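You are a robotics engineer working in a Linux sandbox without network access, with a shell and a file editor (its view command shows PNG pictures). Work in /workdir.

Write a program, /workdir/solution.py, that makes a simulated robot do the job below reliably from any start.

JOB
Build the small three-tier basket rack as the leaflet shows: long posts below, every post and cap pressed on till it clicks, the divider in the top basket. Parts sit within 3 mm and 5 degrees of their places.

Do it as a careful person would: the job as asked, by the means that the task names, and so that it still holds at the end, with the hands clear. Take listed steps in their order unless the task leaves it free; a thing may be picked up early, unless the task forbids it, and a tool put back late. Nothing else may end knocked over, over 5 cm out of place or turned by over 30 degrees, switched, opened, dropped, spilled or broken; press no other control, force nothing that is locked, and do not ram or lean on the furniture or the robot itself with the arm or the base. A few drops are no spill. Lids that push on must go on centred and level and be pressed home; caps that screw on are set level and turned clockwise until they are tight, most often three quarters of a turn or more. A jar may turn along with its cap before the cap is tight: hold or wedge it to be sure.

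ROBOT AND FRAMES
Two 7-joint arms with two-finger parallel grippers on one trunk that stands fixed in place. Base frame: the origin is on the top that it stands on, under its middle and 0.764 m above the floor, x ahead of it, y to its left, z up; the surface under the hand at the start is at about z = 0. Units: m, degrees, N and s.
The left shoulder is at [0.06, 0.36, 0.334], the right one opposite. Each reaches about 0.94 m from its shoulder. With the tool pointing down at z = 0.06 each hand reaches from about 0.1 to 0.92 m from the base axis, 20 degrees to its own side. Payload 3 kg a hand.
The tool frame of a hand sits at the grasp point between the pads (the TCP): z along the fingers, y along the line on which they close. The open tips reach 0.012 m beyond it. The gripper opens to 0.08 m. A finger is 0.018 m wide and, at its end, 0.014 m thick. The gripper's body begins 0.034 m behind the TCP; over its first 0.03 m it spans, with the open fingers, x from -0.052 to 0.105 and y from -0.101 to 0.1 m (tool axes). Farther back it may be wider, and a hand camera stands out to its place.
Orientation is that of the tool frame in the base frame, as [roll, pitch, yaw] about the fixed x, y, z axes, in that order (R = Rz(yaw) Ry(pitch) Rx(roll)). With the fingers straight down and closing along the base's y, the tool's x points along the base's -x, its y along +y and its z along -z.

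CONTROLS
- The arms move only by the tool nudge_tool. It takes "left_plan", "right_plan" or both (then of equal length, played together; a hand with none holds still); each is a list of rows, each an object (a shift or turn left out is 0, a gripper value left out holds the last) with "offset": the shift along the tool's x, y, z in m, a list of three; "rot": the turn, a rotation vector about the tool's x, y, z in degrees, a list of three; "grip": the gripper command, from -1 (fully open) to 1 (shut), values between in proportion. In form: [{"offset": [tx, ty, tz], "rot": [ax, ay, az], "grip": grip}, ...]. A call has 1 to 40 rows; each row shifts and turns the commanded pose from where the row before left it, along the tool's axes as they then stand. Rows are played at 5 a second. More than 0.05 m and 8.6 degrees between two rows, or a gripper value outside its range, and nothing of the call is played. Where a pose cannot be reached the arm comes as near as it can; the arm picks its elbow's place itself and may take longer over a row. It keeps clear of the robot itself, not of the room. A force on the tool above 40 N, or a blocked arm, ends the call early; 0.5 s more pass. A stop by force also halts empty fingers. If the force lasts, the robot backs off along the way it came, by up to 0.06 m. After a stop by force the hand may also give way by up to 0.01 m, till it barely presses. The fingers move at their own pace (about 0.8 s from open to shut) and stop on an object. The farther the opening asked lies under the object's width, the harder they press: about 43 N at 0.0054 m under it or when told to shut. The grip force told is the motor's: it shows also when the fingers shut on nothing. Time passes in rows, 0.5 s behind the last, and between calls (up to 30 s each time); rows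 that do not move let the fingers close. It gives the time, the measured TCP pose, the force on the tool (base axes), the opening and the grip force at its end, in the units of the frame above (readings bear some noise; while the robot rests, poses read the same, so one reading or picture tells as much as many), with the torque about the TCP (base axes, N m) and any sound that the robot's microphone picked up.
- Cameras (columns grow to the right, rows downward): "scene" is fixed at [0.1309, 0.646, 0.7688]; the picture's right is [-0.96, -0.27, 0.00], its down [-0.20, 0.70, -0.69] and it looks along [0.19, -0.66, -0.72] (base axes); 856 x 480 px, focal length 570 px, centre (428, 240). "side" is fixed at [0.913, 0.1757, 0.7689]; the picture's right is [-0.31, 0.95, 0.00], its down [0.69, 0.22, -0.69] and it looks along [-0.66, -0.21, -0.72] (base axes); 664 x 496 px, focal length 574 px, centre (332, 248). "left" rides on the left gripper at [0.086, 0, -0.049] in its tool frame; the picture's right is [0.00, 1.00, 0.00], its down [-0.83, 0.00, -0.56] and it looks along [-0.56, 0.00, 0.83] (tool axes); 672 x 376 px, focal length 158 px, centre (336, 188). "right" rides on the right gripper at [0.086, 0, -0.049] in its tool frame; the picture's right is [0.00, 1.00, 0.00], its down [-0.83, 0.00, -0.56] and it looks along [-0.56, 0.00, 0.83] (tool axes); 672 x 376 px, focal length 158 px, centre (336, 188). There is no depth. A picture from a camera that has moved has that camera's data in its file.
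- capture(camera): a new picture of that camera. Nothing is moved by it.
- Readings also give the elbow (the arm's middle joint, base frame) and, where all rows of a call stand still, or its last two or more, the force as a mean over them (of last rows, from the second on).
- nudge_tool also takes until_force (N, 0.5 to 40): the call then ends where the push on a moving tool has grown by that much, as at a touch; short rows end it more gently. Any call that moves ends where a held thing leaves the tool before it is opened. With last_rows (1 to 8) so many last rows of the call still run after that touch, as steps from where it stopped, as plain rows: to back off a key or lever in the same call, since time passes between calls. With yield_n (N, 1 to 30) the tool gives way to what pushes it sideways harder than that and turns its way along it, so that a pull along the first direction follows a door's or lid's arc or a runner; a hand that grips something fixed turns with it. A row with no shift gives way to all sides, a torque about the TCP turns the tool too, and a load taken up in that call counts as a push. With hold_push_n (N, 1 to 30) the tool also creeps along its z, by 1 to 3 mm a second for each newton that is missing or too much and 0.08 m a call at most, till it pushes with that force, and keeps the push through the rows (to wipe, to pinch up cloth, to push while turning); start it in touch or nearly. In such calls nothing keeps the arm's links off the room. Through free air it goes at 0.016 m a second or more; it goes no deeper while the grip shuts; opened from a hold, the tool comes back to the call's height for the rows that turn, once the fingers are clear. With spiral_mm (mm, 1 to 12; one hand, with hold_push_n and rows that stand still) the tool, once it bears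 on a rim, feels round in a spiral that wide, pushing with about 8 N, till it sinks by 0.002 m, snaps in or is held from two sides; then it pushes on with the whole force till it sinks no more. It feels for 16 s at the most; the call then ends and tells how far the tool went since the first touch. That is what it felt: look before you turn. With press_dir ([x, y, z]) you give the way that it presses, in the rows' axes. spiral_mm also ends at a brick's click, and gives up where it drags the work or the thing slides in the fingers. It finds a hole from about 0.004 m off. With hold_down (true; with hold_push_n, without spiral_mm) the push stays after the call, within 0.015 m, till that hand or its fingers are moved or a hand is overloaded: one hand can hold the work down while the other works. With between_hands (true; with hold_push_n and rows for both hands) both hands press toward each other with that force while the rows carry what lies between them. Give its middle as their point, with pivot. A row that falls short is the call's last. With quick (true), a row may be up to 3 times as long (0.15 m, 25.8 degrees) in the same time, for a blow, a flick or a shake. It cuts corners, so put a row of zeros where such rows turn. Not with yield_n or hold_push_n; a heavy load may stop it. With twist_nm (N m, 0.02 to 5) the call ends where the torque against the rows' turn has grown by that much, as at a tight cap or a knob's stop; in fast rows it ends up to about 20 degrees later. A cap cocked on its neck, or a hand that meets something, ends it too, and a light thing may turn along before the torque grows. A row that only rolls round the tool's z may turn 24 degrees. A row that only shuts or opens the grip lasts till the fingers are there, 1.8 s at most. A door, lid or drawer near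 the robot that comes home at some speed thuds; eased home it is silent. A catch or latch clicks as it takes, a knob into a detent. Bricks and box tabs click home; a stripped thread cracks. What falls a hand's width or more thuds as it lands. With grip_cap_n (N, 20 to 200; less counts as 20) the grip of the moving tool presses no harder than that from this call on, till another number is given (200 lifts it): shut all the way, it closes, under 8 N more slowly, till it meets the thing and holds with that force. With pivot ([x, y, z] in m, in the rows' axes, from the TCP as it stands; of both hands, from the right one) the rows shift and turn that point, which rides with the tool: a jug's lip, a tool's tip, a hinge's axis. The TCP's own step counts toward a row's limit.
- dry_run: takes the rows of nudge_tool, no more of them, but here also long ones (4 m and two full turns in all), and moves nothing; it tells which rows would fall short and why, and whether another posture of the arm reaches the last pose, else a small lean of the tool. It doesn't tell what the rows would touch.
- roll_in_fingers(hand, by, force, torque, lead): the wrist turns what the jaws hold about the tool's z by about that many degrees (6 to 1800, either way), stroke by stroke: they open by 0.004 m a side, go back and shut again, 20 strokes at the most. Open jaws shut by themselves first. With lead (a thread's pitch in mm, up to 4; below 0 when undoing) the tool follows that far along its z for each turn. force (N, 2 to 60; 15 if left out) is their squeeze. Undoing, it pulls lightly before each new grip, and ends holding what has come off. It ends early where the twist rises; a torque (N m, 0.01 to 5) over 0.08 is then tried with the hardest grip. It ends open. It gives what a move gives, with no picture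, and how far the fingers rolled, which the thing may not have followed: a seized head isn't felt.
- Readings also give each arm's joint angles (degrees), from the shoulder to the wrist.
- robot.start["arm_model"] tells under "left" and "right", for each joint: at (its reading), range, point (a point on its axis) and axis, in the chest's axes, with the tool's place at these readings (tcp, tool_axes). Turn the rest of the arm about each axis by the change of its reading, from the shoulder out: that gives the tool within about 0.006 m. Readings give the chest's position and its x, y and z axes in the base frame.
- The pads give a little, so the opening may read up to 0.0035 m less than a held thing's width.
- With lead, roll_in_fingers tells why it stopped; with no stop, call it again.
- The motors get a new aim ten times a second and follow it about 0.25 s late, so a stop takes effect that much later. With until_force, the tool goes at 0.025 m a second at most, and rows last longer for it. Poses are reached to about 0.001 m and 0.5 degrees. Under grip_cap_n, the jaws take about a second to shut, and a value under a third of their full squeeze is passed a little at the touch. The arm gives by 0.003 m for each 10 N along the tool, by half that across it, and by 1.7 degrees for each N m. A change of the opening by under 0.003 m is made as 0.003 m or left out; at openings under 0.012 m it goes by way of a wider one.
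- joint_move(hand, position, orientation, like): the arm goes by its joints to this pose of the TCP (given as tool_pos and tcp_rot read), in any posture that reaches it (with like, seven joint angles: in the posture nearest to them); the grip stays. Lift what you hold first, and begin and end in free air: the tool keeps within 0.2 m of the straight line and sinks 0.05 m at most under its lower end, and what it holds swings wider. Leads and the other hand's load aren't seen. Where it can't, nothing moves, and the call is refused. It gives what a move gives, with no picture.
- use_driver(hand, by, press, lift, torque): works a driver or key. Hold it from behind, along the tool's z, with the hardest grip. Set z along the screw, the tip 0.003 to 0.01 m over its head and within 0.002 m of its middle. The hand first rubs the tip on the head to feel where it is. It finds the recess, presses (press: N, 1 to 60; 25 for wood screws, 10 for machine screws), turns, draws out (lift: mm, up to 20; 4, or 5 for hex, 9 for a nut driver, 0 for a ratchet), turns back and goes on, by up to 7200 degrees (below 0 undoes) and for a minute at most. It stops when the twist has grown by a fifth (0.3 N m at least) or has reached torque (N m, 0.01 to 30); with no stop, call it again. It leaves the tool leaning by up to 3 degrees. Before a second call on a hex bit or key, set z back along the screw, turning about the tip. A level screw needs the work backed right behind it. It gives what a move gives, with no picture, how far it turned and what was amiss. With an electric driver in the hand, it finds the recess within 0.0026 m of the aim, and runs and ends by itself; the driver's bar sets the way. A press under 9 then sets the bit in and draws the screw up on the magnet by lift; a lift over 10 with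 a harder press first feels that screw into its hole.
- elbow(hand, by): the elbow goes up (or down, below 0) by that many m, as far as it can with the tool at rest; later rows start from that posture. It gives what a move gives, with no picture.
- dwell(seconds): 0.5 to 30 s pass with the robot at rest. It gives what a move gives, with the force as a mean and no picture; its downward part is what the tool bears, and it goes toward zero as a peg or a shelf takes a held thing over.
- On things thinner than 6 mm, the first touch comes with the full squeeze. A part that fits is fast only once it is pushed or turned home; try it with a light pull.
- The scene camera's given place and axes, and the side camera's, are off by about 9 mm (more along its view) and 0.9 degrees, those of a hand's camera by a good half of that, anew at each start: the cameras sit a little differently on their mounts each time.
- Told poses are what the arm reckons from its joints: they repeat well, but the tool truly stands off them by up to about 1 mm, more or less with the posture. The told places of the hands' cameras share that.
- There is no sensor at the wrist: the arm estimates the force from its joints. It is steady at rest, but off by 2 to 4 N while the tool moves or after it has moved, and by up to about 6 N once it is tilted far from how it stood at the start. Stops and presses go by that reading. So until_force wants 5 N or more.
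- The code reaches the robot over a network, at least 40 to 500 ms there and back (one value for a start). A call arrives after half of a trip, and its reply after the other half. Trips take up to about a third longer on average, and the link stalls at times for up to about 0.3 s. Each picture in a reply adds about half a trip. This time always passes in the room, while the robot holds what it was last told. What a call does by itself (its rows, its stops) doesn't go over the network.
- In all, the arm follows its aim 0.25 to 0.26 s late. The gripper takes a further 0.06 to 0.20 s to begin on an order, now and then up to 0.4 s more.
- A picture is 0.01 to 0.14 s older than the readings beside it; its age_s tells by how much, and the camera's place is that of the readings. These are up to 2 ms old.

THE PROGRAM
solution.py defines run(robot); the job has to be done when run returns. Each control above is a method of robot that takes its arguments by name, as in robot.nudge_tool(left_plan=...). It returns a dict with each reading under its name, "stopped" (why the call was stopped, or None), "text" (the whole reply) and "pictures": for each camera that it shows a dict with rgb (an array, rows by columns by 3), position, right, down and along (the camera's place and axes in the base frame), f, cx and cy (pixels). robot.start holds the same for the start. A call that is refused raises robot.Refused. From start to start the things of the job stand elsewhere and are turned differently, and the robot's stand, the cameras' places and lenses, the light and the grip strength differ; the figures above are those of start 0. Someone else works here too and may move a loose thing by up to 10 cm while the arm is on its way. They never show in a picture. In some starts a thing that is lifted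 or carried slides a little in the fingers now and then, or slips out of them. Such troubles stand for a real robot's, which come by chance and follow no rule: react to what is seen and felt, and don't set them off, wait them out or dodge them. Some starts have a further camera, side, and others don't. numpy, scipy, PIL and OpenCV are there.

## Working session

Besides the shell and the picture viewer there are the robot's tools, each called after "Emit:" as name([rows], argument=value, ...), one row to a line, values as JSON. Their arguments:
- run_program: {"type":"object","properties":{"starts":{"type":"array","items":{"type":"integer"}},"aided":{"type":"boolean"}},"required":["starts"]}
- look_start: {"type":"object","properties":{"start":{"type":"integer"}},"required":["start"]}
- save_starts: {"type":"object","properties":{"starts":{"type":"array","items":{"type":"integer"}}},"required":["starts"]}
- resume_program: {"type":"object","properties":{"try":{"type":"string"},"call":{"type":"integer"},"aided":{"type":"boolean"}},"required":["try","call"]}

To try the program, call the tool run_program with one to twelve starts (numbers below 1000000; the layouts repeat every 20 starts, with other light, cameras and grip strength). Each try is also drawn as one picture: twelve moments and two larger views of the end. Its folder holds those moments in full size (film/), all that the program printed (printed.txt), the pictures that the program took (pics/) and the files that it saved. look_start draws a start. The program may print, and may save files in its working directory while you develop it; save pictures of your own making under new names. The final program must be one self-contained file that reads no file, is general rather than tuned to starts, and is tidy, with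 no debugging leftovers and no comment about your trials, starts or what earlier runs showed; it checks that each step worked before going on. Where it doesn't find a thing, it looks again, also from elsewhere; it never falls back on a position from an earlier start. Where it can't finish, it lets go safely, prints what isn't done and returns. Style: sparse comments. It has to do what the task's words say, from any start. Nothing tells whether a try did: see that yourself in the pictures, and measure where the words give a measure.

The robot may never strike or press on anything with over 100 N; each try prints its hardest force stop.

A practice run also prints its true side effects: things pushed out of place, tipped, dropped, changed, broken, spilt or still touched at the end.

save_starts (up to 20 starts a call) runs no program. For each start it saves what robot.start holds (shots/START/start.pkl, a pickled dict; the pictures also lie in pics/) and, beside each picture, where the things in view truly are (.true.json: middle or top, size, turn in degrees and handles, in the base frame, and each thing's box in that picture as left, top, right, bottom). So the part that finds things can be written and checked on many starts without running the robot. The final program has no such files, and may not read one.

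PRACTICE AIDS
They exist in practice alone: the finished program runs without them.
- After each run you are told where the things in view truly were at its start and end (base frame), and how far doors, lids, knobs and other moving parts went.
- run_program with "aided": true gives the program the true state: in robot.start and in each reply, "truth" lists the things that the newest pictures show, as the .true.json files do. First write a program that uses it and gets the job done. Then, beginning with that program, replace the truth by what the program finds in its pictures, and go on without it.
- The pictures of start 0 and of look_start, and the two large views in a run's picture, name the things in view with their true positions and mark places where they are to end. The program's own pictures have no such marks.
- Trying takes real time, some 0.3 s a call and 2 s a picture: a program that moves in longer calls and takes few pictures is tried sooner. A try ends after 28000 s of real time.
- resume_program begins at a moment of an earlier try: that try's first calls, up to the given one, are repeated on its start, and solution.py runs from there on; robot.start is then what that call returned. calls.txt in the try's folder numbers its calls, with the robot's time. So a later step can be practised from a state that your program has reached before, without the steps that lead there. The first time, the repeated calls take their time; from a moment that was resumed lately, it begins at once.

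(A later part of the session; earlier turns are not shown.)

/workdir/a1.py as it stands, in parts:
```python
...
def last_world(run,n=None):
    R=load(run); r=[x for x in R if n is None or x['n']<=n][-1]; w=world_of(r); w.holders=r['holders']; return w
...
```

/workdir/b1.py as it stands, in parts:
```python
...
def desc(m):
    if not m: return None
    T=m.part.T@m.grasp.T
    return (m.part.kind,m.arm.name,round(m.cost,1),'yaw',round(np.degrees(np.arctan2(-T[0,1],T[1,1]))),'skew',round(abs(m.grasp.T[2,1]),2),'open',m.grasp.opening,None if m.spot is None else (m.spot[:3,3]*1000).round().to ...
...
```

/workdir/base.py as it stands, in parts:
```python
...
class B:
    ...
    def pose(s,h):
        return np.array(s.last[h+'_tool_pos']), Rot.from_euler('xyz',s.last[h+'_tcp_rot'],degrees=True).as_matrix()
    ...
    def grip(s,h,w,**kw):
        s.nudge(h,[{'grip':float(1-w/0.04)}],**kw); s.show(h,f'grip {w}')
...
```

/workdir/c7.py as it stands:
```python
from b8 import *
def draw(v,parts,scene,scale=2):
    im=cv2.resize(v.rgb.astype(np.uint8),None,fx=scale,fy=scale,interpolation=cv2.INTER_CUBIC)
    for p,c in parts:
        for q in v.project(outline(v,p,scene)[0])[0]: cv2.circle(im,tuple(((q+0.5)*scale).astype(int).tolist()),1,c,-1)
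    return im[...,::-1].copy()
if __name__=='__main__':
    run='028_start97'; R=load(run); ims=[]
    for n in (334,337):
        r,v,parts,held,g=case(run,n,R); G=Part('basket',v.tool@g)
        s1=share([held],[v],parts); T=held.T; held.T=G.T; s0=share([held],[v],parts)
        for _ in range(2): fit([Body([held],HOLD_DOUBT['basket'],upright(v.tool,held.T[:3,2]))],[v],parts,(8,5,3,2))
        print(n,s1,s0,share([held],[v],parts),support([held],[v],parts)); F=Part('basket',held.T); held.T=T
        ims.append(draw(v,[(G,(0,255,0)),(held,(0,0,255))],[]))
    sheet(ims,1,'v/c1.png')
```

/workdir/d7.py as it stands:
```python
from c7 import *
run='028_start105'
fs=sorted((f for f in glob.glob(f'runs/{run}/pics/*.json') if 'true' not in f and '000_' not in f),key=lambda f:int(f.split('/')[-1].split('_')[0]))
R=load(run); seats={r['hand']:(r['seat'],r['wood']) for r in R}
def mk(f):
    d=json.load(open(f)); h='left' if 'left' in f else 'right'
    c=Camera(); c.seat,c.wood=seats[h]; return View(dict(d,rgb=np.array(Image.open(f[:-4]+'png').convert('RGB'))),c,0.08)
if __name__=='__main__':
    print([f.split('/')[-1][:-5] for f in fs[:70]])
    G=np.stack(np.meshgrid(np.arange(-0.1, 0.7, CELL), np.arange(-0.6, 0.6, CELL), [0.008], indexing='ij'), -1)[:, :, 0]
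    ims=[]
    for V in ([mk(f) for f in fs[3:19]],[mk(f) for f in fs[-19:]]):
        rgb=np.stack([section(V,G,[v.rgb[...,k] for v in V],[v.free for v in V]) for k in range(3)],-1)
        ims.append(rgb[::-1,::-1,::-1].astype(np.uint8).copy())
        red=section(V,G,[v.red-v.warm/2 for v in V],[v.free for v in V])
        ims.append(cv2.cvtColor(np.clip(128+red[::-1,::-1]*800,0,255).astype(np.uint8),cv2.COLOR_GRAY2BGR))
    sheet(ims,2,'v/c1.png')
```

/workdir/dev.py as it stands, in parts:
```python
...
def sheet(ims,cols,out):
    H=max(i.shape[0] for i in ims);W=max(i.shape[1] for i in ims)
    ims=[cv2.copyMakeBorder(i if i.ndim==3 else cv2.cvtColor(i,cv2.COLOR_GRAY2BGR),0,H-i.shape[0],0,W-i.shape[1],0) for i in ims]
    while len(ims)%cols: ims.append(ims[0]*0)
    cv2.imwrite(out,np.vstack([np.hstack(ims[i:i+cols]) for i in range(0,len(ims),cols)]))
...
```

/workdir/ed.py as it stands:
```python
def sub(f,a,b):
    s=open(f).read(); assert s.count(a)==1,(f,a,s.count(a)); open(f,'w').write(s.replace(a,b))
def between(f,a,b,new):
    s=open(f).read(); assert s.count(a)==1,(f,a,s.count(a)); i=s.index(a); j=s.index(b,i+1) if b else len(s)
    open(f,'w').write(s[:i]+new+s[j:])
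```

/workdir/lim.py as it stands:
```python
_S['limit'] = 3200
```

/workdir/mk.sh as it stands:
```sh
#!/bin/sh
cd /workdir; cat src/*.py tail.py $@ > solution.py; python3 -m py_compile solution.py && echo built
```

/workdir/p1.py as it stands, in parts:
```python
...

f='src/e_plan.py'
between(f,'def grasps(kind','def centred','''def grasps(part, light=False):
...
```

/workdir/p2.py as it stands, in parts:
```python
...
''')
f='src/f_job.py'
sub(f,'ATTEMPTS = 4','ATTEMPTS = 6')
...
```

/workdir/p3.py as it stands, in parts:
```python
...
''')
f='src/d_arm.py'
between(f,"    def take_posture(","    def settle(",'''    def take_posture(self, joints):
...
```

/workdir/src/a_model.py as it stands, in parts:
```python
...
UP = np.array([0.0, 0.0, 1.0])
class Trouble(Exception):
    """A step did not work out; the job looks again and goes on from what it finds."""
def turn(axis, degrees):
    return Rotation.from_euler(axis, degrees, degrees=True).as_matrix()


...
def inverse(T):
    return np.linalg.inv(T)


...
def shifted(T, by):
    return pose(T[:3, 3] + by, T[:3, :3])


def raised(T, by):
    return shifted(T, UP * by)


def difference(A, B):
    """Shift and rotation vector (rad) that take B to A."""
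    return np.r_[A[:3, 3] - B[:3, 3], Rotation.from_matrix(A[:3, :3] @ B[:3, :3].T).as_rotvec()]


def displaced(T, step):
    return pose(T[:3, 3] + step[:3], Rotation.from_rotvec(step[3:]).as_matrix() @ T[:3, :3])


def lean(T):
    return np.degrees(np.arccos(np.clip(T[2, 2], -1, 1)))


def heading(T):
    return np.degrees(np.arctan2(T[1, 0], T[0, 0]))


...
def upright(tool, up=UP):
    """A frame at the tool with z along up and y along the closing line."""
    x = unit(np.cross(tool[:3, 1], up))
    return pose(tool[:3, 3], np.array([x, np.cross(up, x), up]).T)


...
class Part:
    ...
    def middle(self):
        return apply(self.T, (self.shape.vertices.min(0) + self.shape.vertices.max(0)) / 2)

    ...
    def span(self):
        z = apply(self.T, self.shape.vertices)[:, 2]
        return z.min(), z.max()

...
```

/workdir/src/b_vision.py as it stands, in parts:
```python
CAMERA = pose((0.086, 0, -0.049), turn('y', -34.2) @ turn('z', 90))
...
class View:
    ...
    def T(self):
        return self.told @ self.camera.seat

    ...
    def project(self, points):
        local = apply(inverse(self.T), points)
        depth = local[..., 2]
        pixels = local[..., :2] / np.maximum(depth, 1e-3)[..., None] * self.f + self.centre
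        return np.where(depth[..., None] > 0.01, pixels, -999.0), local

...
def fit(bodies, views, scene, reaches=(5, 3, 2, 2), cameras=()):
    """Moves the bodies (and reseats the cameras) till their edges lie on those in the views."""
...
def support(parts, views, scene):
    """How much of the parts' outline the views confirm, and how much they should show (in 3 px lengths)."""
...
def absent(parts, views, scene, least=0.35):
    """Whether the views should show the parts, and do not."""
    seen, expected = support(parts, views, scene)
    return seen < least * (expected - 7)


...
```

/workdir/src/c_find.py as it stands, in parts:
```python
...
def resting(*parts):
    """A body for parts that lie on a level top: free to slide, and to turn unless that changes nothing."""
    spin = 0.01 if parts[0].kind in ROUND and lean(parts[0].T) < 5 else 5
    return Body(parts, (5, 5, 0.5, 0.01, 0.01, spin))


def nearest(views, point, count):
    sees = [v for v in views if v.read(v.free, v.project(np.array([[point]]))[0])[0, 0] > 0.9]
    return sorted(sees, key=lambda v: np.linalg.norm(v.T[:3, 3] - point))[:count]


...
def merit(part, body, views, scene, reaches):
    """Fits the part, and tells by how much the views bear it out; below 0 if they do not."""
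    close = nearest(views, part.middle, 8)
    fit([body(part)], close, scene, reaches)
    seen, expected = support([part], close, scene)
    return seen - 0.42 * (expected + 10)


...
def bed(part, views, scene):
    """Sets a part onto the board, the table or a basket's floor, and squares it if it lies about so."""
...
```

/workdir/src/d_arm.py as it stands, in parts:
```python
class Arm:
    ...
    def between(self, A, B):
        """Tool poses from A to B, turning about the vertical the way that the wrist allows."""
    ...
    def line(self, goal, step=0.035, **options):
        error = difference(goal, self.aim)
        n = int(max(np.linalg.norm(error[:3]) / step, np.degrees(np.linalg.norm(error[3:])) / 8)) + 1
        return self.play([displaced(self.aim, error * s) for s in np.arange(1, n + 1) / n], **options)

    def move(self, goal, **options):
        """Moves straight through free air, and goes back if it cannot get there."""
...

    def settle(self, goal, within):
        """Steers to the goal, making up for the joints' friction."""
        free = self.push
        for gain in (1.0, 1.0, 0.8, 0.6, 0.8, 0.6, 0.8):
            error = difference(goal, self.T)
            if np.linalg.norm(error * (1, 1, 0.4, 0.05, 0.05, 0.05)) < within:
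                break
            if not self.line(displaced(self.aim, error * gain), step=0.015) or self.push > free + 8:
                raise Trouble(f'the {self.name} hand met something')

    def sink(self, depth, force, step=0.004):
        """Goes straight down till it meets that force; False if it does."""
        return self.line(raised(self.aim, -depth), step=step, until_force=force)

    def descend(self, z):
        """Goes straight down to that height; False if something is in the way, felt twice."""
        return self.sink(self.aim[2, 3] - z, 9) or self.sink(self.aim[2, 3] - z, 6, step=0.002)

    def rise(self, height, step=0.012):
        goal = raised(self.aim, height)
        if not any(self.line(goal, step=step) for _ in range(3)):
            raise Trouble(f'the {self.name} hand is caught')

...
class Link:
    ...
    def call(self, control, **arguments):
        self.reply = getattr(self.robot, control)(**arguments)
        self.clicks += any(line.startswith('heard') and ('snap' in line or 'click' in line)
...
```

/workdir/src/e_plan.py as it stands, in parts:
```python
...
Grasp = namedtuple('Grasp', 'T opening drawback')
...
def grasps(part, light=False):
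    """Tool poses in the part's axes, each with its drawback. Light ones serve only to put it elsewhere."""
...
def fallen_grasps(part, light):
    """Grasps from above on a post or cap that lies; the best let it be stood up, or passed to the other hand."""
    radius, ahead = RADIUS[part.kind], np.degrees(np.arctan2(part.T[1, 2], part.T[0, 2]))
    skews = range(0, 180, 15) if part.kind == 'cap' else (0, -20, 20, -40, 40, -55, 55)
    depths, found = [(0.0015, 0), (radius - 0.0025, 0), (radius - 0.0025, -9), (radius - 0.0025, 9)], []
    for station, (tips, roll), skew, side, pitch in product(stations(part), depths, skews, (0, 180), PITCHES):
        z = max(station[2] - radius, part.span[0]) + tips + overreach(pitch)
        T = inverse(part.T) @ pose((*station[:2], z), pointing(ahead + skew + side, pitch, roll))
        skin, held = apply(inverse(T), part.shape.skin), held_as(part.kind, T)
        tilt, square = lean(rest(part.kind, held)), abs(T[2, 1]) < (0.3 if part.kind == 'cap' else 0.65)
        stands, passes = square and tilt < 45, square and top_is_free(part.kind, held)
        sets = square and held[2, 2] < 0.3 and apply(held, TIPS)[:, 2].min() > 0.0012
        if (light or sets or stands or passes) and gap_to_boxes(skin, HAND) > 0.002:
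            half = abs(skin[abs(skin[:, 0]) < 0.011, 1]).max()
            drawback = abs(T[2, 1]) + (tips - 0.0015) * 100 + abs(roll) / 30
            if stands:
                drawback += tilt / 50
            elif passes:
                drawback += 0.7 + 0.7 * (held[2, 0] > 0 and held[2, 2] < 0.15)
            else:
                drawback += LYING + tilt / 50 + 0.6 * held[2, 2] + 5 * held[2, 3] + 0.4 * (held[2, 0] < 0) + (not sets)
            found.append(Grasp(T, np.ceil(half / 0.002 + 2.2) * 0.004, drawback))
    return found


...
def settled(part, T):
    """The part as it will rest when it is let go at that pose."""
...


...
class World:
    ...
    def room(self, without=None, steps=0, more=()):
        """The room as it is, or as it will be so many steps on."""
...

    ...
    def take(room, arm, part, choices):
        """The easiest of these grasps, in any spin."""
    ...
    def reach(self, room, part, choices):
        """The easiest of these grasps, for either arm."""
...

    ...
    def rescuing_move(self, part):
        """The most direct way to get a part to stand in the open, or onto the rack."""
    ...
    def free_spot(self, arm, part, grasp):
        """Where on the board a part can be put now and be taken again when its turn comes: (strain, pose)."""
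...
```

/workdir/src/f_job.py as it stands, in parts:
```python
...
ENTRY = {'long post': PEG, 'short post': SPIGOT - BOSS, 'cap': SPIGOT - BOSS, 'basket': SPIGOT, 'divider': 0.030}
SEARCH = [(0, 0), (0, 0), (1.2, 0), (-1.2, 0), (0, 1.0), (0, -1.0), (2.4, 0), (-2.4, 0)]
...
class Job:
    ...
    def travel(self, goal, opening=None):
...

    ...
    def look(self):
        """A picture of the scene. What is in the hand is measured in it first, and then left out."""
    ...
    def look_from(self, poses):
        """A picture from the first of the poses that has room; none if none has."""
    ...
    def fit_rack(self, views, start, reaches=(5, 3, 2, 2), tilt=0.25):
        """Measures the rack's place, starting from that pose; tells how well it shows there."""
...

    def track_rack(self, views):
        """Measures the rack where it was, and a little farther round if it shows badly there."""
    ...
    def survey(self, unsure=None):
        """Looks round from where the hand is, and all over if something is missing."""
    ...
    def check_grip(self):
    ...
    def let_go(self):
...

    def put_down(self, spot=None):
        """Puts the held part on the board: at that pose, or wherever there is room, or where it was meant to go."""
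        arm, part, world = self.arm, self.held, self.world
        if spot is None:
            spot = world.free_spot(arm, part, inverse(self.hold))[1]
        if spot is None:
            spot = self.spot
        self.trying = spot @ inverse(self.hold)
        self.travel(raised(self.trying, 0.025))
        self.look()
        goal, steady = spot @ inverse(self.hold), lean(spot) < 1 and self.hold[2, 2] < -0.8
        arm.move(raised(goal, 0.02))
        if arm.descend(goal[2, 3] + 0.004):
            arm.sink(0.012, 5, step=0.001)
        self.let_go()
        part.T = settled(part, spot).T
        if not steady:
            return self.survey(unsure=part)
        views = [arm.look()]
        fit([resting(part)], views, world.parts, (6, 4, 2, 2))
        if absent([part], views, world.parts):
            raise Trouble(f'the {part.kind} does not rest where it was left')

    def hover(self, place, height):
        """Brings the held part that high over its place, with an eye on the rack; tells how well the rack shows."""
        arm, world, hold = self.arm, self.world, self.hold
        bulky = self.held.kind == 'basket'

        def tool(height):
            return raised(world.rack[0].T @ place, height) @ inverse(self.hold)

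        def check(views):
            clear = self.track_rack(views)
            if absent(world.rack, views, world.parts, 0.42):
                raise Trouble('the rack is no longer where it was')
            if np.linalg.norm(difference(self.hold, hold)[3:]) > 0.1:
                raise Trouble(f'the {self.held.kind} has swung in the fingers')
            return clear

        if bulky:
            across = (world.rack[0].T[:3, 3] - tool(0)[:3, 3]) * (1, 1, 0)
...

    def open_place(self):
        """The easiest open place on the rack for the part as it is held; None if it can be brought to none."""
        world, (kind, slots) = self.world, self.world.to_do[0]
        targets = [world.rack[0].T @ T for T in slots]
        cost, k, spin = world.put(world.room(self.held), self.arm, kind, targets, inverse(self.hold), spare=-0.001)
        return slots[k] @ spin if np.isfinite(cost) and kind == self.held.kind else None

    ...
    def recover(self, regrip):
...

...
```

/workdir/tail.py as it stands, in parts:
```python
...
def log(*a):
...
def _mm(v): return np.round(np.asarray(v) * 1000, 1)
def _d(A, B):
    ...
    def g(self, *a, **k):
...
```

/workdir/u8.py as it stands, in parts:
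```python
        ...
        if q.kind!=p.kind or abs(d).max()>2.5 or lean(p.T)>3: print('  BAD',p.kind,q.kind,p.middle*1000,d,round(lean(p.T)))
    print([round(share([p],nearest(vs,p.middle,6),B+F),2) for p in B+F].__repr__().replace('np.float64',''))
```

View /workdir/v/c1.png

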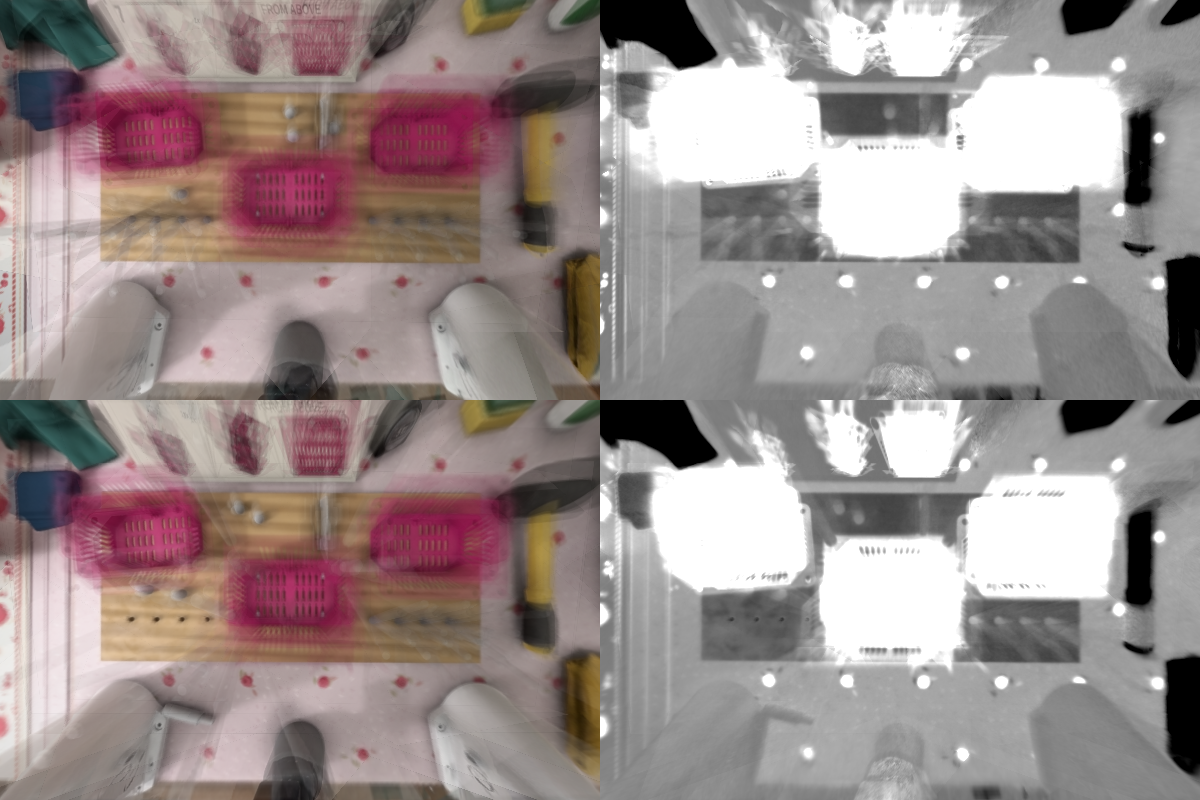

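```bash
cd /workdir && cat > d8.py <<'E'
from d7 import *
w=last_world(run); V=[mk(f) for f in fs[-19:]]
P=Part('long post',pose((0.078,0.27,0.008),turn('z',-104)@turn('y',90)))
close=nearest(V,P.middle,8)
print(merit(P,adrift,V,w.parts,(5,3,2)),P.middle,P.T[:3,2]); bed(P,V,w.parts); print(P.middle,P.T[:3,2])
for v in close: print(np.round(support([P],[v],w.parts),1),np.linalg.norm(v.T[:3,3]-P.middle).round(2))
ims=[]
for v in close:
    x,y=(v.project(P.middle[None])[0][0]*3).astype(int); im=cv2.copyMakeBorder(draw(v,[(P,(0,255,0))],[],3),150,150,150,150,0)[y:y+300,x:x+300]; ims.append(im)
sheet(ims,4,'v/c1.png')
w.loose.append(P); t=time.time(); print(desc(w.rescuing_move(P)),time.time()-t)
for x,y,yaw in ((0.12,0.15,0),(0.12,0.15,90),(0.13,0.0,80),(0.06,0.12,90),(0.06,0.12,30),(0.0,0.15,90),(0.155,0.2,90),(0.15,-0.3,90),(0.3,0.43,0),(0.3,-0.39,0),(0.53,0.3,90)):
    P.T=pose((x,y,0.008),turn('z',yaw)@turn('y',90))@pose(UP*-0.051); t=time.time(); print(x,y,yaw,desc(w.rescuing_move(P)),round(time.time()-t,1))
E
python3 d8.py 0 2>&1 | sed 's/np.float64//g'
```

```text
-14.831330405914883 [0.07 0.22 0.01] [-0.21 -0.98  0.03]
[0.07 0.22 0.01] [-0.21 -0.98  0.03]
[14.1 28.5] 0.42
[ 6.9 27.3] 0.42
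[ 5.5 14. ] 0.45
[ 5.6 25.8] 0.45
[ 8.9 24.8] 0.47
[ 9.6 25.2] 0.49
None 18.25949239730835
0.12 0.15 0 ('long post', 'left', (13.7), 'yaw', -40, 'skew', (0.64), 'open', (0.064), None, [120.0, 150.0, 8.0]) 7.4
0.12 0.15 90 ('long post', 'left', (3.9), 'yaw', -50, 'skew', (0.64), 'open', (0.064), [120.0, 99.0, 8.0], [120.0, 150.0, 8.0]) 1.8
0.13 0.0 80 ('long post', 'right', (9.4), 'yaw', 25, 'skew', (0.82), 'open', (0.096), [203.0, 112.0, 17.0], [130.0, 0.0, 8.0]) 13.5
0.06 0.12 90 None 19.5
0.06 0.12 30 ('footed basket', 'right', (0.6), 'yaw', 90, 'skew', (0.19), 'open', 0.038, [320.0, 62.0, 60.0], [309.0, 18.0, 43.0]) 37.3
0.0 0.15 90 None 17.3
0.155 0.2 90 None 6.3
0.15 -0.3 90 None 6.1
0.3 0.43 0 None 5.0
0.3 -0.39 0 None 4.8
0.53 0.3 90 None 5.4
```

View /workdir/v/c1.png

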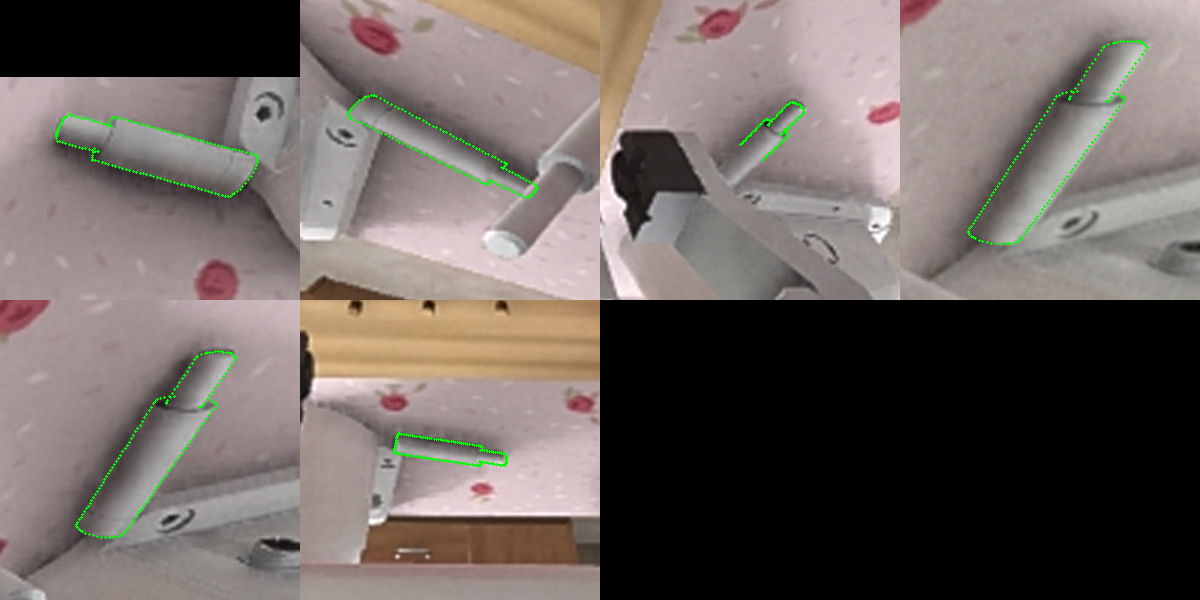

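```bash
cd /workdir && python3 - <<'E'
from ed import *
f='src/f_job.py'
between('src/d_arm.py','    def settle(','    def sink(','''    def steer(self, goal, within):
        """Steers to the goal, making up for the joints' friction; False if the hand meets something."""
        free = self.push
        for gain in (1.0, 1.0, 0.8, 0.6, 0.8, 0.6, 0.8):
            error = difference(goal, self.T)
            if np.linalg.norm(error * (1, 1, 0.4, 0.05, 0.05, 0.05)) < within:
                break
            if not self.line(displaced(self.aim, error * gain), step=0.015) or self.push > free + 8:
                return False
        if np.linalg.norm(difference(goal, self.T)[:3]) > 0.004:
            raise Trouble(f'the {self.name} arm falls short')
        return True

    def settle(self, goal, within):
        if not self.steer(goal, within):
            raise Trouble(f'the {self.name} hand met something')

''')
between(f,'    def put_down(','    def open_place(','''    def put_down(self, spot=None):
        """Puts the held part on the board: at that pose, or wherever there is room, or where it was meant to go."""
        arm, part, world = self.arm, self.held, self.world

        def grasp():
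            # A basket that has swung is put down the way it was taken, and the board rights it.
            return inverse(self.grasped if part.shape.pink and self.swung(self.grasped) else self.hold)

        def sag():
            return Part(part.kind, spot).span[0] - Part(part.kind, spot @ grasp() @ self.hold).span[0]

        if spot is None:
            spot = world.free_spot(arm, part, grasp())[1]
        if spot is None:
            spot = self.spot
        self.trying = spot @ grasp()
        self.travel(raised(self.trying, sag() + 0.025))
        self.look()
        goal, steady = spot @ grasp(), lean(spot) < 1 and self.hold[2, 2] < -0.8 and sag() < 0.002
        arm.move(raised(goal, sag() + 0.02))
        if arm.descend(goal[2, 3] + 0.004):
            arm.sink(0.012, 5, step=0.001)
        self.let_go()
        part.T = settled(part, spot).T
        if not steady:
            return self.survey(unsure=part)
        views = [arm.look()]
        fit([resting(part)], views, world.parts, (6, 4, 2, 2))
        if absent([part], views, world.parts):
            raise Trouble(f'the {part.kind} does not rest where it was left')

    def swung(self, hold):
        return np.linalg.norm(difference(self.hold, hold)[3:]) > 0.1

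    def hover(self, place, height):
        """Brings the held part that high over its place, with an eye on the rack; tells how well the rack shows."""
        arm, world, hold = self.arm, self.world, self.hold
        bulky = self.held.kind == 'basket'

        def tool(height):
            return raised(world.rack[0].T @ place, height) @ inverse(self.hold)

        def check(views):
            if self.swung(hold):
                self.errand = bulky
                raise Trouble(f'the {self.held.kind} has swung in the fingers')
            if not views:
                return 0.0
            clear = self.track_rack(views)
            if absent(world.rack, views, world.parts, 0.42):
                raise Trouble('the rack is no longer where it was')
            return clear

        if not bulky:
            self.travel(tool(height))
            return check([self.look()])
        across = (world.rack[0].T[:3, 3] - tool(0)[:3, 3]) * (1, 1, 0)
        check(self.look_from([shifted(tool(height + h), across * k) for k in (1.3, 0.9) for h in (0.045, 0.075)]))
        self.travel(tool(height + 0.03))
        if not arm.descend(tool(height)[2, 3]):
            raise Trouble('the basket met something over the rack')
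        # From here the basket hides the rack.
        self.look()
        return check([])

    def start_on(self, place):
        """Lowers the held part till it has begun to go onto its place on the rack."""
        arm, part, rack = self.arm, self.held, self.world.rack
        entry, gap = ENTRY[part.kind], 0.0035
        self.trying = rack[0].T @ place @ inverse(self.hold)
        over = max(p.span[1] for p in rack) + 0.012 - (rack[0].T @ place)[2, 3]
        if 'post' in part.kind and over > 0.05:
            self.hover(place, over)
        for offset in SEARCH:
            clear = self.hover(place, entry + 0.016)
            goal = shifted(rack[0].T @ place @ inverse(self.hold), upright(arm.T)[:3, :2] @ offset * 1e-3)
            arm.settle(raised(goal, entry + 0.010), 0.001)
            if not arm.steer(raised(goal, entry + gap), 0.0004):
                gap = 0.007
            elif self.enters(place, gap + 0.0045, clear):
                return
            self.check_grip()
            arm.rise(0.02, step=0.004)
        raise Trouble(f'the {part.kind} does not go on')

    def enters(self, place, depth, clear):
        """Lowers the held part by that much, and tells whether it has found its way."""
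        arm, part, base = self.arm, self.held, self.world.rack[0]
        free, hold = arm.push, self.hold
        if not arm.sink(depth, 6, step=0.0006) or arm.push > free + 4:
            return False
        # On a miss the rack may tip instead of pushing back, so a picture has to confirm it.
        view = self.look()
        steady = not clear or self.fit_rack([view], base.T, tilt=3) > 0.7 * clear
        off = difference(part.T, base.T @ place)
        self.hold = hold
        aligned = np.linalg.norm(off[:2]) < 0.004 and np.linalg.norm(off[3:5]) < 0.08
        return steady and aligned and off[2] < ENTRY[part.kind] - 0.001

''')
sub('src/e_plan.py','''            found.append(Grasp(T, np.ceil(half / 0.002 + 2.2) * 0.004, drawback))
    return found
''','''            found.append(Grasp(T, np.ceil(half / 0.002 + 2.2) * 0.004, drawback))
    return [grasp for grasp in found if grasp.opening < 0.081]
''')
E
grep -n "self.errand" src/f_job.py
```

```text
15:        self.tours, self.side_moves, self.errand = 0, Counter(), False
293:        if not -min(0.003, width / 2) < arm.opening - width < (0.01 if self.errand and part.fallen else 0.002):
302:        self.held, self.spot, part.sightings = part, move.spot if self.errand else part.T, []
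345:                self.errand = True
427:                self.errand = bulky
564:            self.errand = move.spot is not None
565:            self.side_moves[len(world.rack)] += self.errand
570:            if self.errand and not top_is_free(move.part.kind, planned):
572:        if self.errand:
574:            self.errand = self.open_place() is None
575:        return self.put_down() if self.errand else self.mount()
608:        if part and part.kind != 'divider' and (regrip or self.errand):
```

```bash
cd /workdir && ./mk.sh lim.py && python3 chk.py | grep -v "unused local"; for s in $(seq 96 107); do echo "== $s $(grep -o 't[0-9]* ' runs/028_start$s/log.txt | tail -1)"; grep -v "^cpu" runs/028_start$s/printed.txt | sed 's/Looking again: //' | cut -c1-90 | uniq -c | tr '\n' ';'; echo; done; cat inj.py inj2.py cfg.py
```

```text
built
undefined experiment in run
undefined STATE in run
unused globals ['Shape', '_log', '_views']
unused methods []
unknown attrs ['_replace', 'cost', 'grasp']
== 96 t1900 
      1 left arm: stopped in row 4 (left hand): the held thing left the tool; the commanded pose i;      1 left arm: stopped in row 10 (left hand): the held thing left the tool; the commanded pose ;      1 The rack is built.;
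== 97 t1572 
      1 the right hand met something.;      1 the basket has swung in the fingers.;      1 the basket is no longer where it was.;      1 The rack is built.;
== 98 t1366 
      1 the rack is no longer where it was.;      1 The rack is built.;
== 99 t1314 
      1 the rack is no longer where it was.;      1 the fingers met something at the long post.;      1 The rack is built.;
== 100 t1271 
      1 the short post has slid down to its spigot.;      1 The rack is built.;
== 101 t1324 
      1 The rack is built.;
== 102 t1271 
      1 The rack is built.;
== 103 t1248 
      1 the left hand met something.;      1 The rack is built.;
== 104 t1382 
      1 the cap is no longer where it was.;      1 The rack is built.;
== 105 t1947 
      1 right arm: stopped in row 5 (right hand): the held thing left the tool; the commanded pose;     10 no long post is within reach.;      1 Not done: long post (1), basket (1), short post (4), basket (1), cap (4), divider (1).;
== 106 t2229 
      2 the rack is no longer where it was.;      1 the fingers did not shut on the basket as they should.;      1 the short post is no longer where it was.;      1 the short post meets nothing to go onto.;      1 the basket does not sit in its place.;      3 the rack is no longer where it was.;      2 the left hand met something.;      1 The rack is built.;
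== 107 t1635 
      1 left arm: stopped in row 5 (left hand): the held thing left the tool; the commanded pose i;      1 The rack is built.;

# ---- development only: let the held part go somewhere on its way
_rng = np.random.default_rng(); _D = {'rows': None}
_call1 = Link.call
def _dropping(self, control, **k):
    j = _S['job']
    key = j and j.arm and f'{j.arm.name}_plan'
    if control != 'nudge_tool' or not j or not j.held or _D['rows'] is None or key not in k or 'until_force' in k or not j.gripped():
        return _call1(self, control, **k)
    rows = k[key]
    if len(rows) <= _D['rows']:
        _D['rows'] -= len(rows); return _call1(self, control, **k)
    n = _D['rows']; _D['rows'] = None
    rows = [dict(r) for r in rows[:n + 3]]; rows[n]['grip'] = float(1 - (GRIPPED[j.held.kind] + 0.012) / 0.04)
    log(f'  note INJECT {j.held.kind}')
    _call1(self, control, **{key: rows})
    self.reply = dict(_call1(self, control, **{key: [{'grip': 1.0}]}), stopped='the held thing left the tool')
    return self.reply
Link.call = _dropping

# ---- development only: which carries are dropped, and the truth beside the estimates
_N = {'long post': 'long post', 'short post': 'short post', 'post cap': 'cap', 'small basket': 'basket', 'basket divider': 'divider', 'small footed basket': 'footed basket'}
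_T = {'last': [], 'count': Counter(), 'dragged': 0}
_look2 = Arm.look
def _look3(self):
    v = _look2(self)
    if v.truth: _T['last'] = v.truth
    return v
Arm.look = _look3
def _true(j, part):
    c = [t for t in _T['last'] if _N.get(t['name']) == part.kind]
    if not c: return ''
    t = min(c, key=lambda t: np.linalg.norm(np.array(t['centre']) - part.middle))
    return f"est {_mm(part.middle)} axis {part.T[:3, 2].round(2)} true {_mm(t['centre'])} " + str({k: v for k, v in t.items() if k not in ('name', 'centre', 'box', 'size', 'foot_top_z', 'handles')})[:150]
_take2 = Job.take
def _take3(j, move):
    stray = move.part.fallen
    _take2(j, move)
    if stray: log('  note gripped', round(j.arm.opening * 1000, 1), 'as', _d(j.hold, np.eye(4)))
    else:
        key = (move.part.kind, move.spot is not None); _T['count'][key] += 1
        if _T['count'][key] in DROPS.get(key, ()): _D['rows'] = int(_rng.integers(*ROWS[move.part.kind]))
Job.take = _take3
_app = Job.approach
def _app2(j, move):
    try: return _app(j, move)
    finally:
        if move.part.fallen: log('  truth', _true(j, move.part))
Job.approach = _app2
_sv = Job.survey
def _sv2(j, unsure=None):
    try: return _sv(j, unsure)
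    finally:
        for p in j.world.loose:
            if p.sightings and p is not j.held: log('  truth', p.kind, _true(j, p))
Job.survey = _sv2
_choose = Job.choose
def _choose2(j):
    w = j.world; t = _time.process_time()
    if STOP(j): raise RuntimeError('development stop')
    m = FORCE(j)
    if m: log('  note FORCED'); return m
    try: return _choose(j)
    finally: log(f'  planned in {_time.process_time() - t:.0f} s')
Job.choose = _choose2
def force_shift(j):
    w = j.world; group = w.rack; basket = [p for p in group if p.shape.pink][-1]
    for shift in sorted(w.slides(group), key=lambda s: -np.linalg.norm(s))[:6]:
        moved = [Part(p.kind, shifted(p.T, shift)) for p in group if p is not basket]
        after = Room(w.board, [p for p in w.parts if p not in group] + moved, w.holders)
        choices = [g._replace(T=spin @ g.T) for g in grasps(basket) for spin in spins(basket.kind)]
        move = w.sliding_move(w.room(basket), after, basket, choices, shift)
        if move: log('  note shift by', _mm(shift)); return move
DROPS = {('divider', False): (1,)} if _rng.random() < 0.67 else {}
ROWS = {'basket': (0, 30), 'short post': (0, 18), 'cap': (0, 20), 'divider': (0, 18), 'long post': (0, 16)}
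FORCE = lambda j: None
STOP = lambda j: False
_S['limit'] = 2100
```

```bash
cd /workdir && cat > exp_swing.py <<'E'

def run(robot):
    job = Job(robot); _S['job'] = job
    try:
        job.recover(False); w = job.world; w.to_do.pop(0)
        for rep in range(2):
            part = [p for p in w.loose if p.kind == 'basket'][rep]
            choices = [g for g in grasps(part) if abs(g.T[0, 3]) > 0.02 and g.drawback < 0.1 and abs(abs(g.T[1, 3]) - 0.06) < 0.01]
            move = w.reach(w.room(part), part, choices)
            job.errand = False; job.take(move); arm = job.arm
            arm.rise(0.12)
            arm.grip(0.0065 if rep == 0 else 0.0055); job.link.call('dwell', seconds=1.0); arm.grip(0)
            try:
                place = w.to_do[0][1][0]
                place = job.open_place(); job.hover(place, 0.04)
                print('no swing seen'); job.errand = True
            except Trouble as e:
                print('trouble', e, job.held and _d(job.hold, job.grasped))
            for k in range(3):
                try:
                    job.recover(False); break
                except Trouble as e: print('trouble in recover', e)
            print([(_mm(p.middle), round(heading(p.T)), round(lean(p.T))) for p in w.loose if p.kind == 'basket'])
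    except Exception:
        log(traceback.format_exc()); print(traceback.format_exc()[-600:])
E
./mk.sh lim.py exp_swing.py
```

```text
built
```

Emit:
run_program(starts=[1,6,12])

```text
start 1: the program ran to its end; ended at 172 s after 104 calls; force stops 0; side effects: none; picture: runs/029_start1/film.png
truly, at the start (base frame, m): small footed basket middle [0.307, -0.055, 0.041], turned -90.0 degrees; small basket middle [0.408, 0.19, 0.032], turned -90.0 degrees; small basket middle [0.399, -0.316, 0.032], turned -125.0 degrees; basket divider middle [0.446, -0.116, 0.035], turned -90.0 degrees; long post middle [0.258, 0.111, 0.06], turned -90.0 degrees; long post middle [0.258, 0.161, 0.06], turned -90.0 degrees; long post middle [0.259, 0.211, 0.06], turned -90.0 degrees; long post middle [0.259, 0.261, 0.06], turned -90.0 degrees; short post middle [0.256, -0.219, 0.05], turned -90.0 degrees; short post middle [0.255, -0.269, 0.05], turned -90.0 degrees; short post middle [0.255, -0.319, 0.05], turned -90.0 degrees; short post middle [0.254, -0.369, 0.05], turned -90.0 degrees; post cap middle [0.422, 0.045, 0.02], turned -90.0 degrees; post cap middle [0.467, 0.056, 0.02], turned 171.0 degrees; post cap middle [0.482, -0.066, 0.02], turned -48.0 degrees; post cap middle [0.511, 0.078, 0.02], turned -65.0 degrees
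truly, at the end (base frame, m): small footed basket middle [0.307, -0.055, 0.041], turned -90.0 degrees; small basket middle [0.408, 0.19, 0.032], turned -90.0 degrees; small basket middle [0.392, -0.263, 0.032], turned -125.0 degrees; basket divider middle [0.446, -0.116, 0.035], turned -90.0 degrees; long post middle [0.258, 0.111, 0.06], turned -90.0 degrees; long post middle [0.258, 0.161, 0.06], turned -90.0 degrees; long post middle [0.259, 0.211, 0.06], turned -90.0 degrees; long post middle [0.259, 0.261, 0.06], turned -90.0 degrees; short post middle [0.256, -0.219, 0.05], turned -90.0 degrees; short post middle [0.255, -0.269, 0.05], turned -90.0 degrees; short post middle [0.255, -0.319, 0.05], turned -90.0 degrees; short post middle [0.254, -0.369, 0.05], turned -90.0 degrees; post cap middle [0.422, 0.045, 0.02], turned -90.0 degrees; post cap middle [0.467, 0.056, 0.02], turned 171.0 degrees; post cap middle [0.482, -0.066, 0.02], turned -48.0 degrees; post cap middle [0.511, 0.078, 0.02], turned -65.0 degrees
Traceback (most recent call last):
  File "solution.py", line 2310, in run
    job.errand = False; job.take(move); arm = job.arm
                        ~~~~~~~~^^^^^^
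  File "solution.py", line 2262, in g
    try: r = f(self, *a, **k)
             ~^^^^^^^^^^^^^^^
  File "solution.py", line 1857, in take
    self.approach(move)
    ~~~~~~~~~~~~~^^^^^^
  File "solution.py", line 1822, in approach
    raise Trouble(f'the {part.kind} is no longer where it was')
<run_path>.Trouble: the basket is no longer where it was

start 6: the program ran to its end; ended at 174 s after 109 calls; force stops 0; side effects: none; picture: runs/029_start6/film.png
truly, at the start (base frame, m): small footed basket middle [0.31, 0.02, 0.041], turned -90.0 degrees; small basket middle [0.41, 0.265, 0.032], turned -90.0 degrees; small basket middle [0.41, -0.225, 0.032], turned -90.0 degrees; basket divider middle [0.45, -0.04, 0.035], turned -90.0 degrees; long post middle [0.26, 0.185, 0.06], turned -90.0 degrees; long post middle [0.26, 0.235, 0.06], turned -90.0 degrees; long post middle [0.26, 0.285, 0.06], turned -90.0 degrees; long post middle [0.26, 0.335, 0.06], turned -90.0 degrees; short post middle [0.26, -0.145, 0.05], turned -90.0 degrees; short post middle [0.26, -0.195, 0.05], turned -90.0 degrees; short post middle [0.26, -0.245, 0.05], turned -90.0 degrees; short post middle [0.26, -0.295, 0.05], turned -90.0 degrees; post cap middle [0.407, 0.025, 0.02], turned 58.0 degrees; post cap middle [0.476, -0.073, 0.02], turned -106.0 degrees; post cap middle [0.513, 0.177, 0.02], turned -164.0 degrees; post cap middle [0.494, 0.03, 0.02], turned 109.0 degrees
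truly, at the end (base frame, m): small footed basket middle [0.31, 0.02, 0.041], turned -90.0 degrees; small basket middle [0.41, 0.265, 0.032], turned -90.0 degrees; small basket middle [0.41, -0.225, 0.032], turned -90.0 degrees; basket divider middle [0.45, -0.04, 0.035], turned -90.0 degrees; long post middle [0.26, 0.185, 0.06], turned -90.0 degrees; long post middle [0.26, 0.235, 0.06], turned -90.0 degrees; long post middle [0.26, 0.285, 0.06], turned -90.0 degrees; long post middle [0.26, 0.335, 0.06], turned -90.0 degrees; short post middle [0.26, -0.145, 0.05], turned -90.0 degrees; short post middle [0.26, -0.195, 0.05], turned -90.0 degrees; short post middle [0.26, -0.245, 0.05], turned -90.0 degrees; short post middle [0.26, -0.295, 0.05], turned -90.0 degrees; post cap middle [0.407, 0.025, 0.02], turned 58.0 degrees; post cap middle [0.476, -0.073, 0.02], turned -106.0 degrees; post cap middle [0.513, 0.177, 0.02], turned -164.0 degrees; post cap middle [0.494, 0.03, 0.02], turned 109.0 degrees
Traceback (most recent call last):
  File "solution.py", line 2310, in run
    job.errand = False; job.take(move); arm = job.arm
                        ~~~~~~~~^^^^^^
  File "solution.py", line 2262, in g
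    try: r = f(self, *a, **k)
             ~^^^^^^^^^^^^^^^
  File "solution.py", line 1857, in take
    self.approach(move)
    ~~~~~~~~~~~~~^^^^^^
  File "solution.py", line 1816, in approach
    goal, was = part.T @ move.grasp.T, part.T
                         ^^^^^^^^^^^^
AttributeError: 'NoneType' object has no attribute 'T'

start 12: the program ran to its end; ended at 296 s after 168 calls; force stops 0; side effects: none; picture: runs/029_start12/film.png
truly, at the start (base frame, m): small footed basket middle [0.31, 0.02, 0.041], turned -90.0 degrees; small basket middle [0.4, 0.309, 0.032], turned 176.0 degrees; small basket middle [0.415, -0.237, 0.032], turned 83.0 degrees; basket divider middle [0.45, -0.04, 0.035], turned -90.0 degrees; long post middle [0.26, 0.185, 0.06], turned -90.0 degrees; long post middle [0.26, 0.235, 0.06], turned -90.0 degrees; long post middle [0.26, 0.285, 0.06], turned -90.0 degrees; long post middle [0.26, 0.335, 0.06], turned -90.0 degrees; short post middle [0.26, -0.145, 0.05], turned -90.0 degrees; short post middle [0.26, -0.195, 0.05], turned -90.0 degrees; short post middle [0.26, -0.245, 0.05], turned -90.0 degrees; short post middle [0.26, -0.295, 0.05], turned -90.0 degrees; post cap middle [0.381, 0.177, 0.02], turned -21.0 degrees; post cap middle [0.332, 0.205, 0.02], turned 40.0 degrees; post cap middle [0.514, 0.185, 0.02], turned -83.0 degrees; post cap middle [0.488, -0.088, 0.02], turned 153.0 degrees
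truly, at the end (base frame, m): small footed basket middle [0.31, 0.02, 0.041], turned -90.0 degrees; small basket middle [0.383, 0.299, 0.032], turned -180.0 degrees; small basket middle [0.415, -0.237, 0.032], turned 83.0 degrees; basket divider middle [0.45, -0.04, 0.035], turned -90.0 degrees; long post middle [0.26, 0.185, 0.06], turned -90.0 degrees; long post middle [0.26, 0.235, 0.06], turned -90.0 degrees; long post middle [0.26, 0.285, 0.06], turned -90.0 degrees; long post middle [0.26, 0.335, 0.06], turned -90.0 degrees; short post middle [0.26, -0.145, 0.05], turned -90.0 degrees; short post middle [0.26, -0.195, 0.05], turned -90.0 degrees; short post middle [0.26, -0.245, 0.05], turned -90.0 degrees; short post middle [0.26, -0.295, 0.05], turned -90.0 degrees; post cap middle [0.381, 0.177, 0.02], turned -21.0 degrees; post cap middle [0.332, 0.205, 0.02], turned 40.0 degrees; post cap middle [0.514, 0.185, 0.02], turned -83.0 degrees; post cap middle [0.488, -0.088, 0.02], turned 153.0 degrees
no swing seen
[(array([382.1, 299.9,  32.3]), 0, 0), (array([ 414.7, -236.7,   31. ]), 83, 0)]
Traceback (most recent call last):
  File "solution.py", line 2310, in run
    job.errand = False; job.take(move); arm = job.arm
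                        ~~~~~~~~^^^^^^
  File "solution.py", line 2262, in g
    try: r = f(self, *a, **k)
             ~^^^^^^^^^^^^^^^
  File "solution.py", line 1857, in take
    self.approach(move)
    ~~~~~~~~~~~~~^^^^^^
  File "solution.py", line 1816, in approach
    goal, was = part.T @ move.grasp.T, part.T
                         ^^^^^^^^^^^^
AttributeError: 'NoneType' object has no attribute 'T'
```

```bash
cd /workdir && cat > exp_swing.py <<'E'

def run(robot):
    job = Job(robot); _S['job'] = job
    try:
        job.recover(False); w = job.world; w.to_do.pop(0)
        for rep, pitch in enumerate((45, 25)):
            for k in range(3):
                try:
                    part = sorted([p for p in w.loose if p.kind == 'basket'], key=lambda p: p.middle[1])[rep]
                    swing = pose(rotation=turn('y', -pitch))
                    choices = [g._replace(T=raised(g.T, -0.003) @ swing) for g in grasps(part) if g.drawback < 0.5]
                    if (choices[0].T @ CAMERA)[2, 3] < (choices[0].T @ inverse(swing) @ CAMERA)[2, 3]:
                        swing = inverse(swing); choices = [g._replace(T=raised(g.T, -0.003) @ swing) for g in grasps(part) if g.drawback < 0.5]
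                    move = w.reach(w.room(part), part, choices)
                    if move.grasp is None: print('no grasp'); break
                    job.errand = False; job.take(move); arm = job.arm
                    break
                except Trouble as e: print('trouble in take', e); job.recover(False)
            if not job.held: continue
            arm.rise(0.2)
            arm.move(arm.aim @ inverse(swing))
            job.hold = job.grasped = swing @ job.grasped
            try:
                job.hover(job.open_place(), 0.04)
                print('no swing seen'); job.errand = True
            except Trouble as e:
                print('trouble', e, job.held and _d(job.hold, job.grasped))
            for k in range(3):
                try:
                    job.recover(False); break
                except Trouble as e: print('trouble in recover', e)
            print([(_mm(p.middle), round(heading(p.T)), round(lean(p.T))) for p in w.loose if p.kind == 'basket'])
    except Exception:
        log(traceback.format_exc()); print(traceback.format_exc()[-600:])
E
./mk.sh lim.py exp_swing.py
```

```text
built
```

Emit:
run_program(starts=[12,4])

```text
start 12: the program ran to its end; ended at 320 s after 180 calls; force stops 0; side effects: none; picture: runs/030_start12/film.png
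truly, at the start (base frame, m): small footed basket middle [0.31, 0.02, 0.041], turned -90.0 degrees; small basket middle [0.4, 0.309, 0.032], turned 176.0 degrees; small basket middle [0.415, -0.237, 0.032], turned 83.0 degrees; basket divider middle [0.45, -0.04, 0.035], turned -90.0 degrees; long post middle [0.26, 0.185, 0.06], turned -90.0 degrees; long post middle [0.26, 0.235, 0.06], turned -90.0 degrees; long post middle [0.26, 0.285, 0.06], turned -90.0 degrees; long post middle [0.26, 0.335, 0.06], turned -90.0 degrees; short post middle [0.26, -0.145, 0.05], turned -90.0 degrees; short post middle [0.26, -0.195, 0.05], turned -90.0 degrees; short post middle [0.26, -0.245, 0.05], turned -90.0 degrees; short post middle [0.26, -0.295, 0.05], turned -90.0 degrees; post cap middle [0.381, 0.177, 0.02], turned -21.0 degrees; post cap middle [0.332, 0.205, 0.02], turned 40.0 degrees; post cap middle [0.514, 0.185, 0.02], turned -83.0 degrees; post cap middle [0.488, -0.088, 0.02], turned 153.0 degrees
truly, at the end (base frame, m): small footed basket middle [0.31, 0.02, 0.041], turned -90.0 degrees; small basket middle [0.398, 0.298, 0.032], turned 170.0 degrees; small basket middle [0.415, -0.237, 0.032], turned 83.0 degrees; basket divider middle [0.45, -0.04, 0.035], turned -90.0 degrees; long post middle [0.26, 0.185, 0.06], turned -90.0 degrees; long post middle [0.26, 0.235, 0.06], turned -90.0 degrees; long post middle [0.26, 0.285, 0.06], turned -90.0 degrees; long post middle [0.26, 0.335, 0.06], turned -90.0 degrees; short post middle [0.26, -0.145, 0.05], turned -90.0 degrees; short post middle [0.26, -0.195, 0.05], turned -90.0 degrees; short post middle [0.26, -0.245, 0.05], turned -90.0 degrees; short post middle [0.26, -0.295, 0.05], turned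 -90.0 degrees; post cap middle [0.381, 0.177, 0.02], turned -21.0 degrees; post cap middle [0.332, 0.205, 0.02], turned 40.0 degrees; post cap middle [0.514, 0.185, 0.02], turned -83.0 degrees; post cap middle [0.488, -0.088, 0.02], turned 153.0 degrees
no grasp
trouble the basket has swung in the fingers [  1.8  -0.7  10.5  -0.6 -24.1  -0.2]
[(array([ 415.3, -235.2,   31.7]), 84, 0), (array([396.9, 298.9,  32.5]), -10, 0)]

start 4: the program ran to its end; ended at 312 s after 182 calls; force stops 0; side effects: none; picture: runs/030_start4/film.png
truly, at the start (base frame, m): small footed basket middle [0.31, 0.02, 0.041], turned -90.0 degrees; small basket middle [0.436, 0.28, 0.032], turned -95.0 degrees; small basket middle [0.41, -0.225, 0.032], turned -90.0 degrees; basket divider middle [0.45, -0.04, 0.035], turned -90.0 degrees; long post middle [0.26, 0.185, 0.06], turned -90.0 degrees; long post middle [0.26, 0.235, 0.06], turned -90.0 degrees; long post middle [0.26, 0.285, 0.06], turned -90.0 degrees; long post middle [0.26, 0.335, 0.06], turned -90.0 degrees; short post middle [0.26, -0.145, 0.05], turned -90.0 degrees; short post middle [0.26, -0.195, 0.05], turned -90.0 degrees; short post middle [0.26, -0.245, 0.05], turned -90.0 degrees; short post middle [0.26, -0.295, 0.05], turned -90.0 degrees; post cap middle [0.405, 0.005, 0.02], turned -78.0 degrees; post cap middle [0.51, 0.0, 0.02], turned -149.0 degrees; post cap middle [0.497, 0.141, 0.02], turned -22.0 degrees; post cap middle [0.43, 0.041, 0.02], turned 108.0 degrees
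truly, at the end (base frame, m): small footed basket middle [0.31, 0.02, 0.041], turned -90.0 degrees; small basket middle [0.4, 0.263, 0.032], turned -91.0 degrees; small basket middle [0.41, -0.225, 0.032], turned -90.0 degrees; basket divider middle [0.45, -0.04, 0.035], turned -90.0 degrees; long post middle [0.26, 0.185, 0.06], turned -90.0 degrees; long post middle [0.26, 0.235, 0.06], turned -90.0 degrees; long post middle [0.26, 0.285, 0.06], turned -90.0 degrees; long post middle [0.26, 0.335, 0.06], turned -90.0 degrees; short post middle [0.26, -0.145, 0.05], turned -90.0 degrees; short post middle [0.26, -0.195, 0.05], turned -90.0 degrees; short post middle [0.26, -0.245, 0.05], turned -90.0 degrees; short post middle [0.26, -0.295, 0.05], turned -90.0 degrees; post cap middle [0.405, 0.005, 0.02], turned -78.0 degrees; post cap middle [0.51, 0.0, 0.02], turned -149.0 degrees; post cap middle [0.497, 0.141, 0.02], turned -22.0 degrees; post cap middle [0.43, 0.041, 0.02], turned 108.0 degrees
no grasp
trouble the basket has swung in the fingers [  1.1  -0.5   0.1  -0.4 -25.2  -0.3]
[(array([ 411.8, -226.7,   31.4]), 91, 0), (array([400.1, 263.7,  31.8]), 89, 0)]
```

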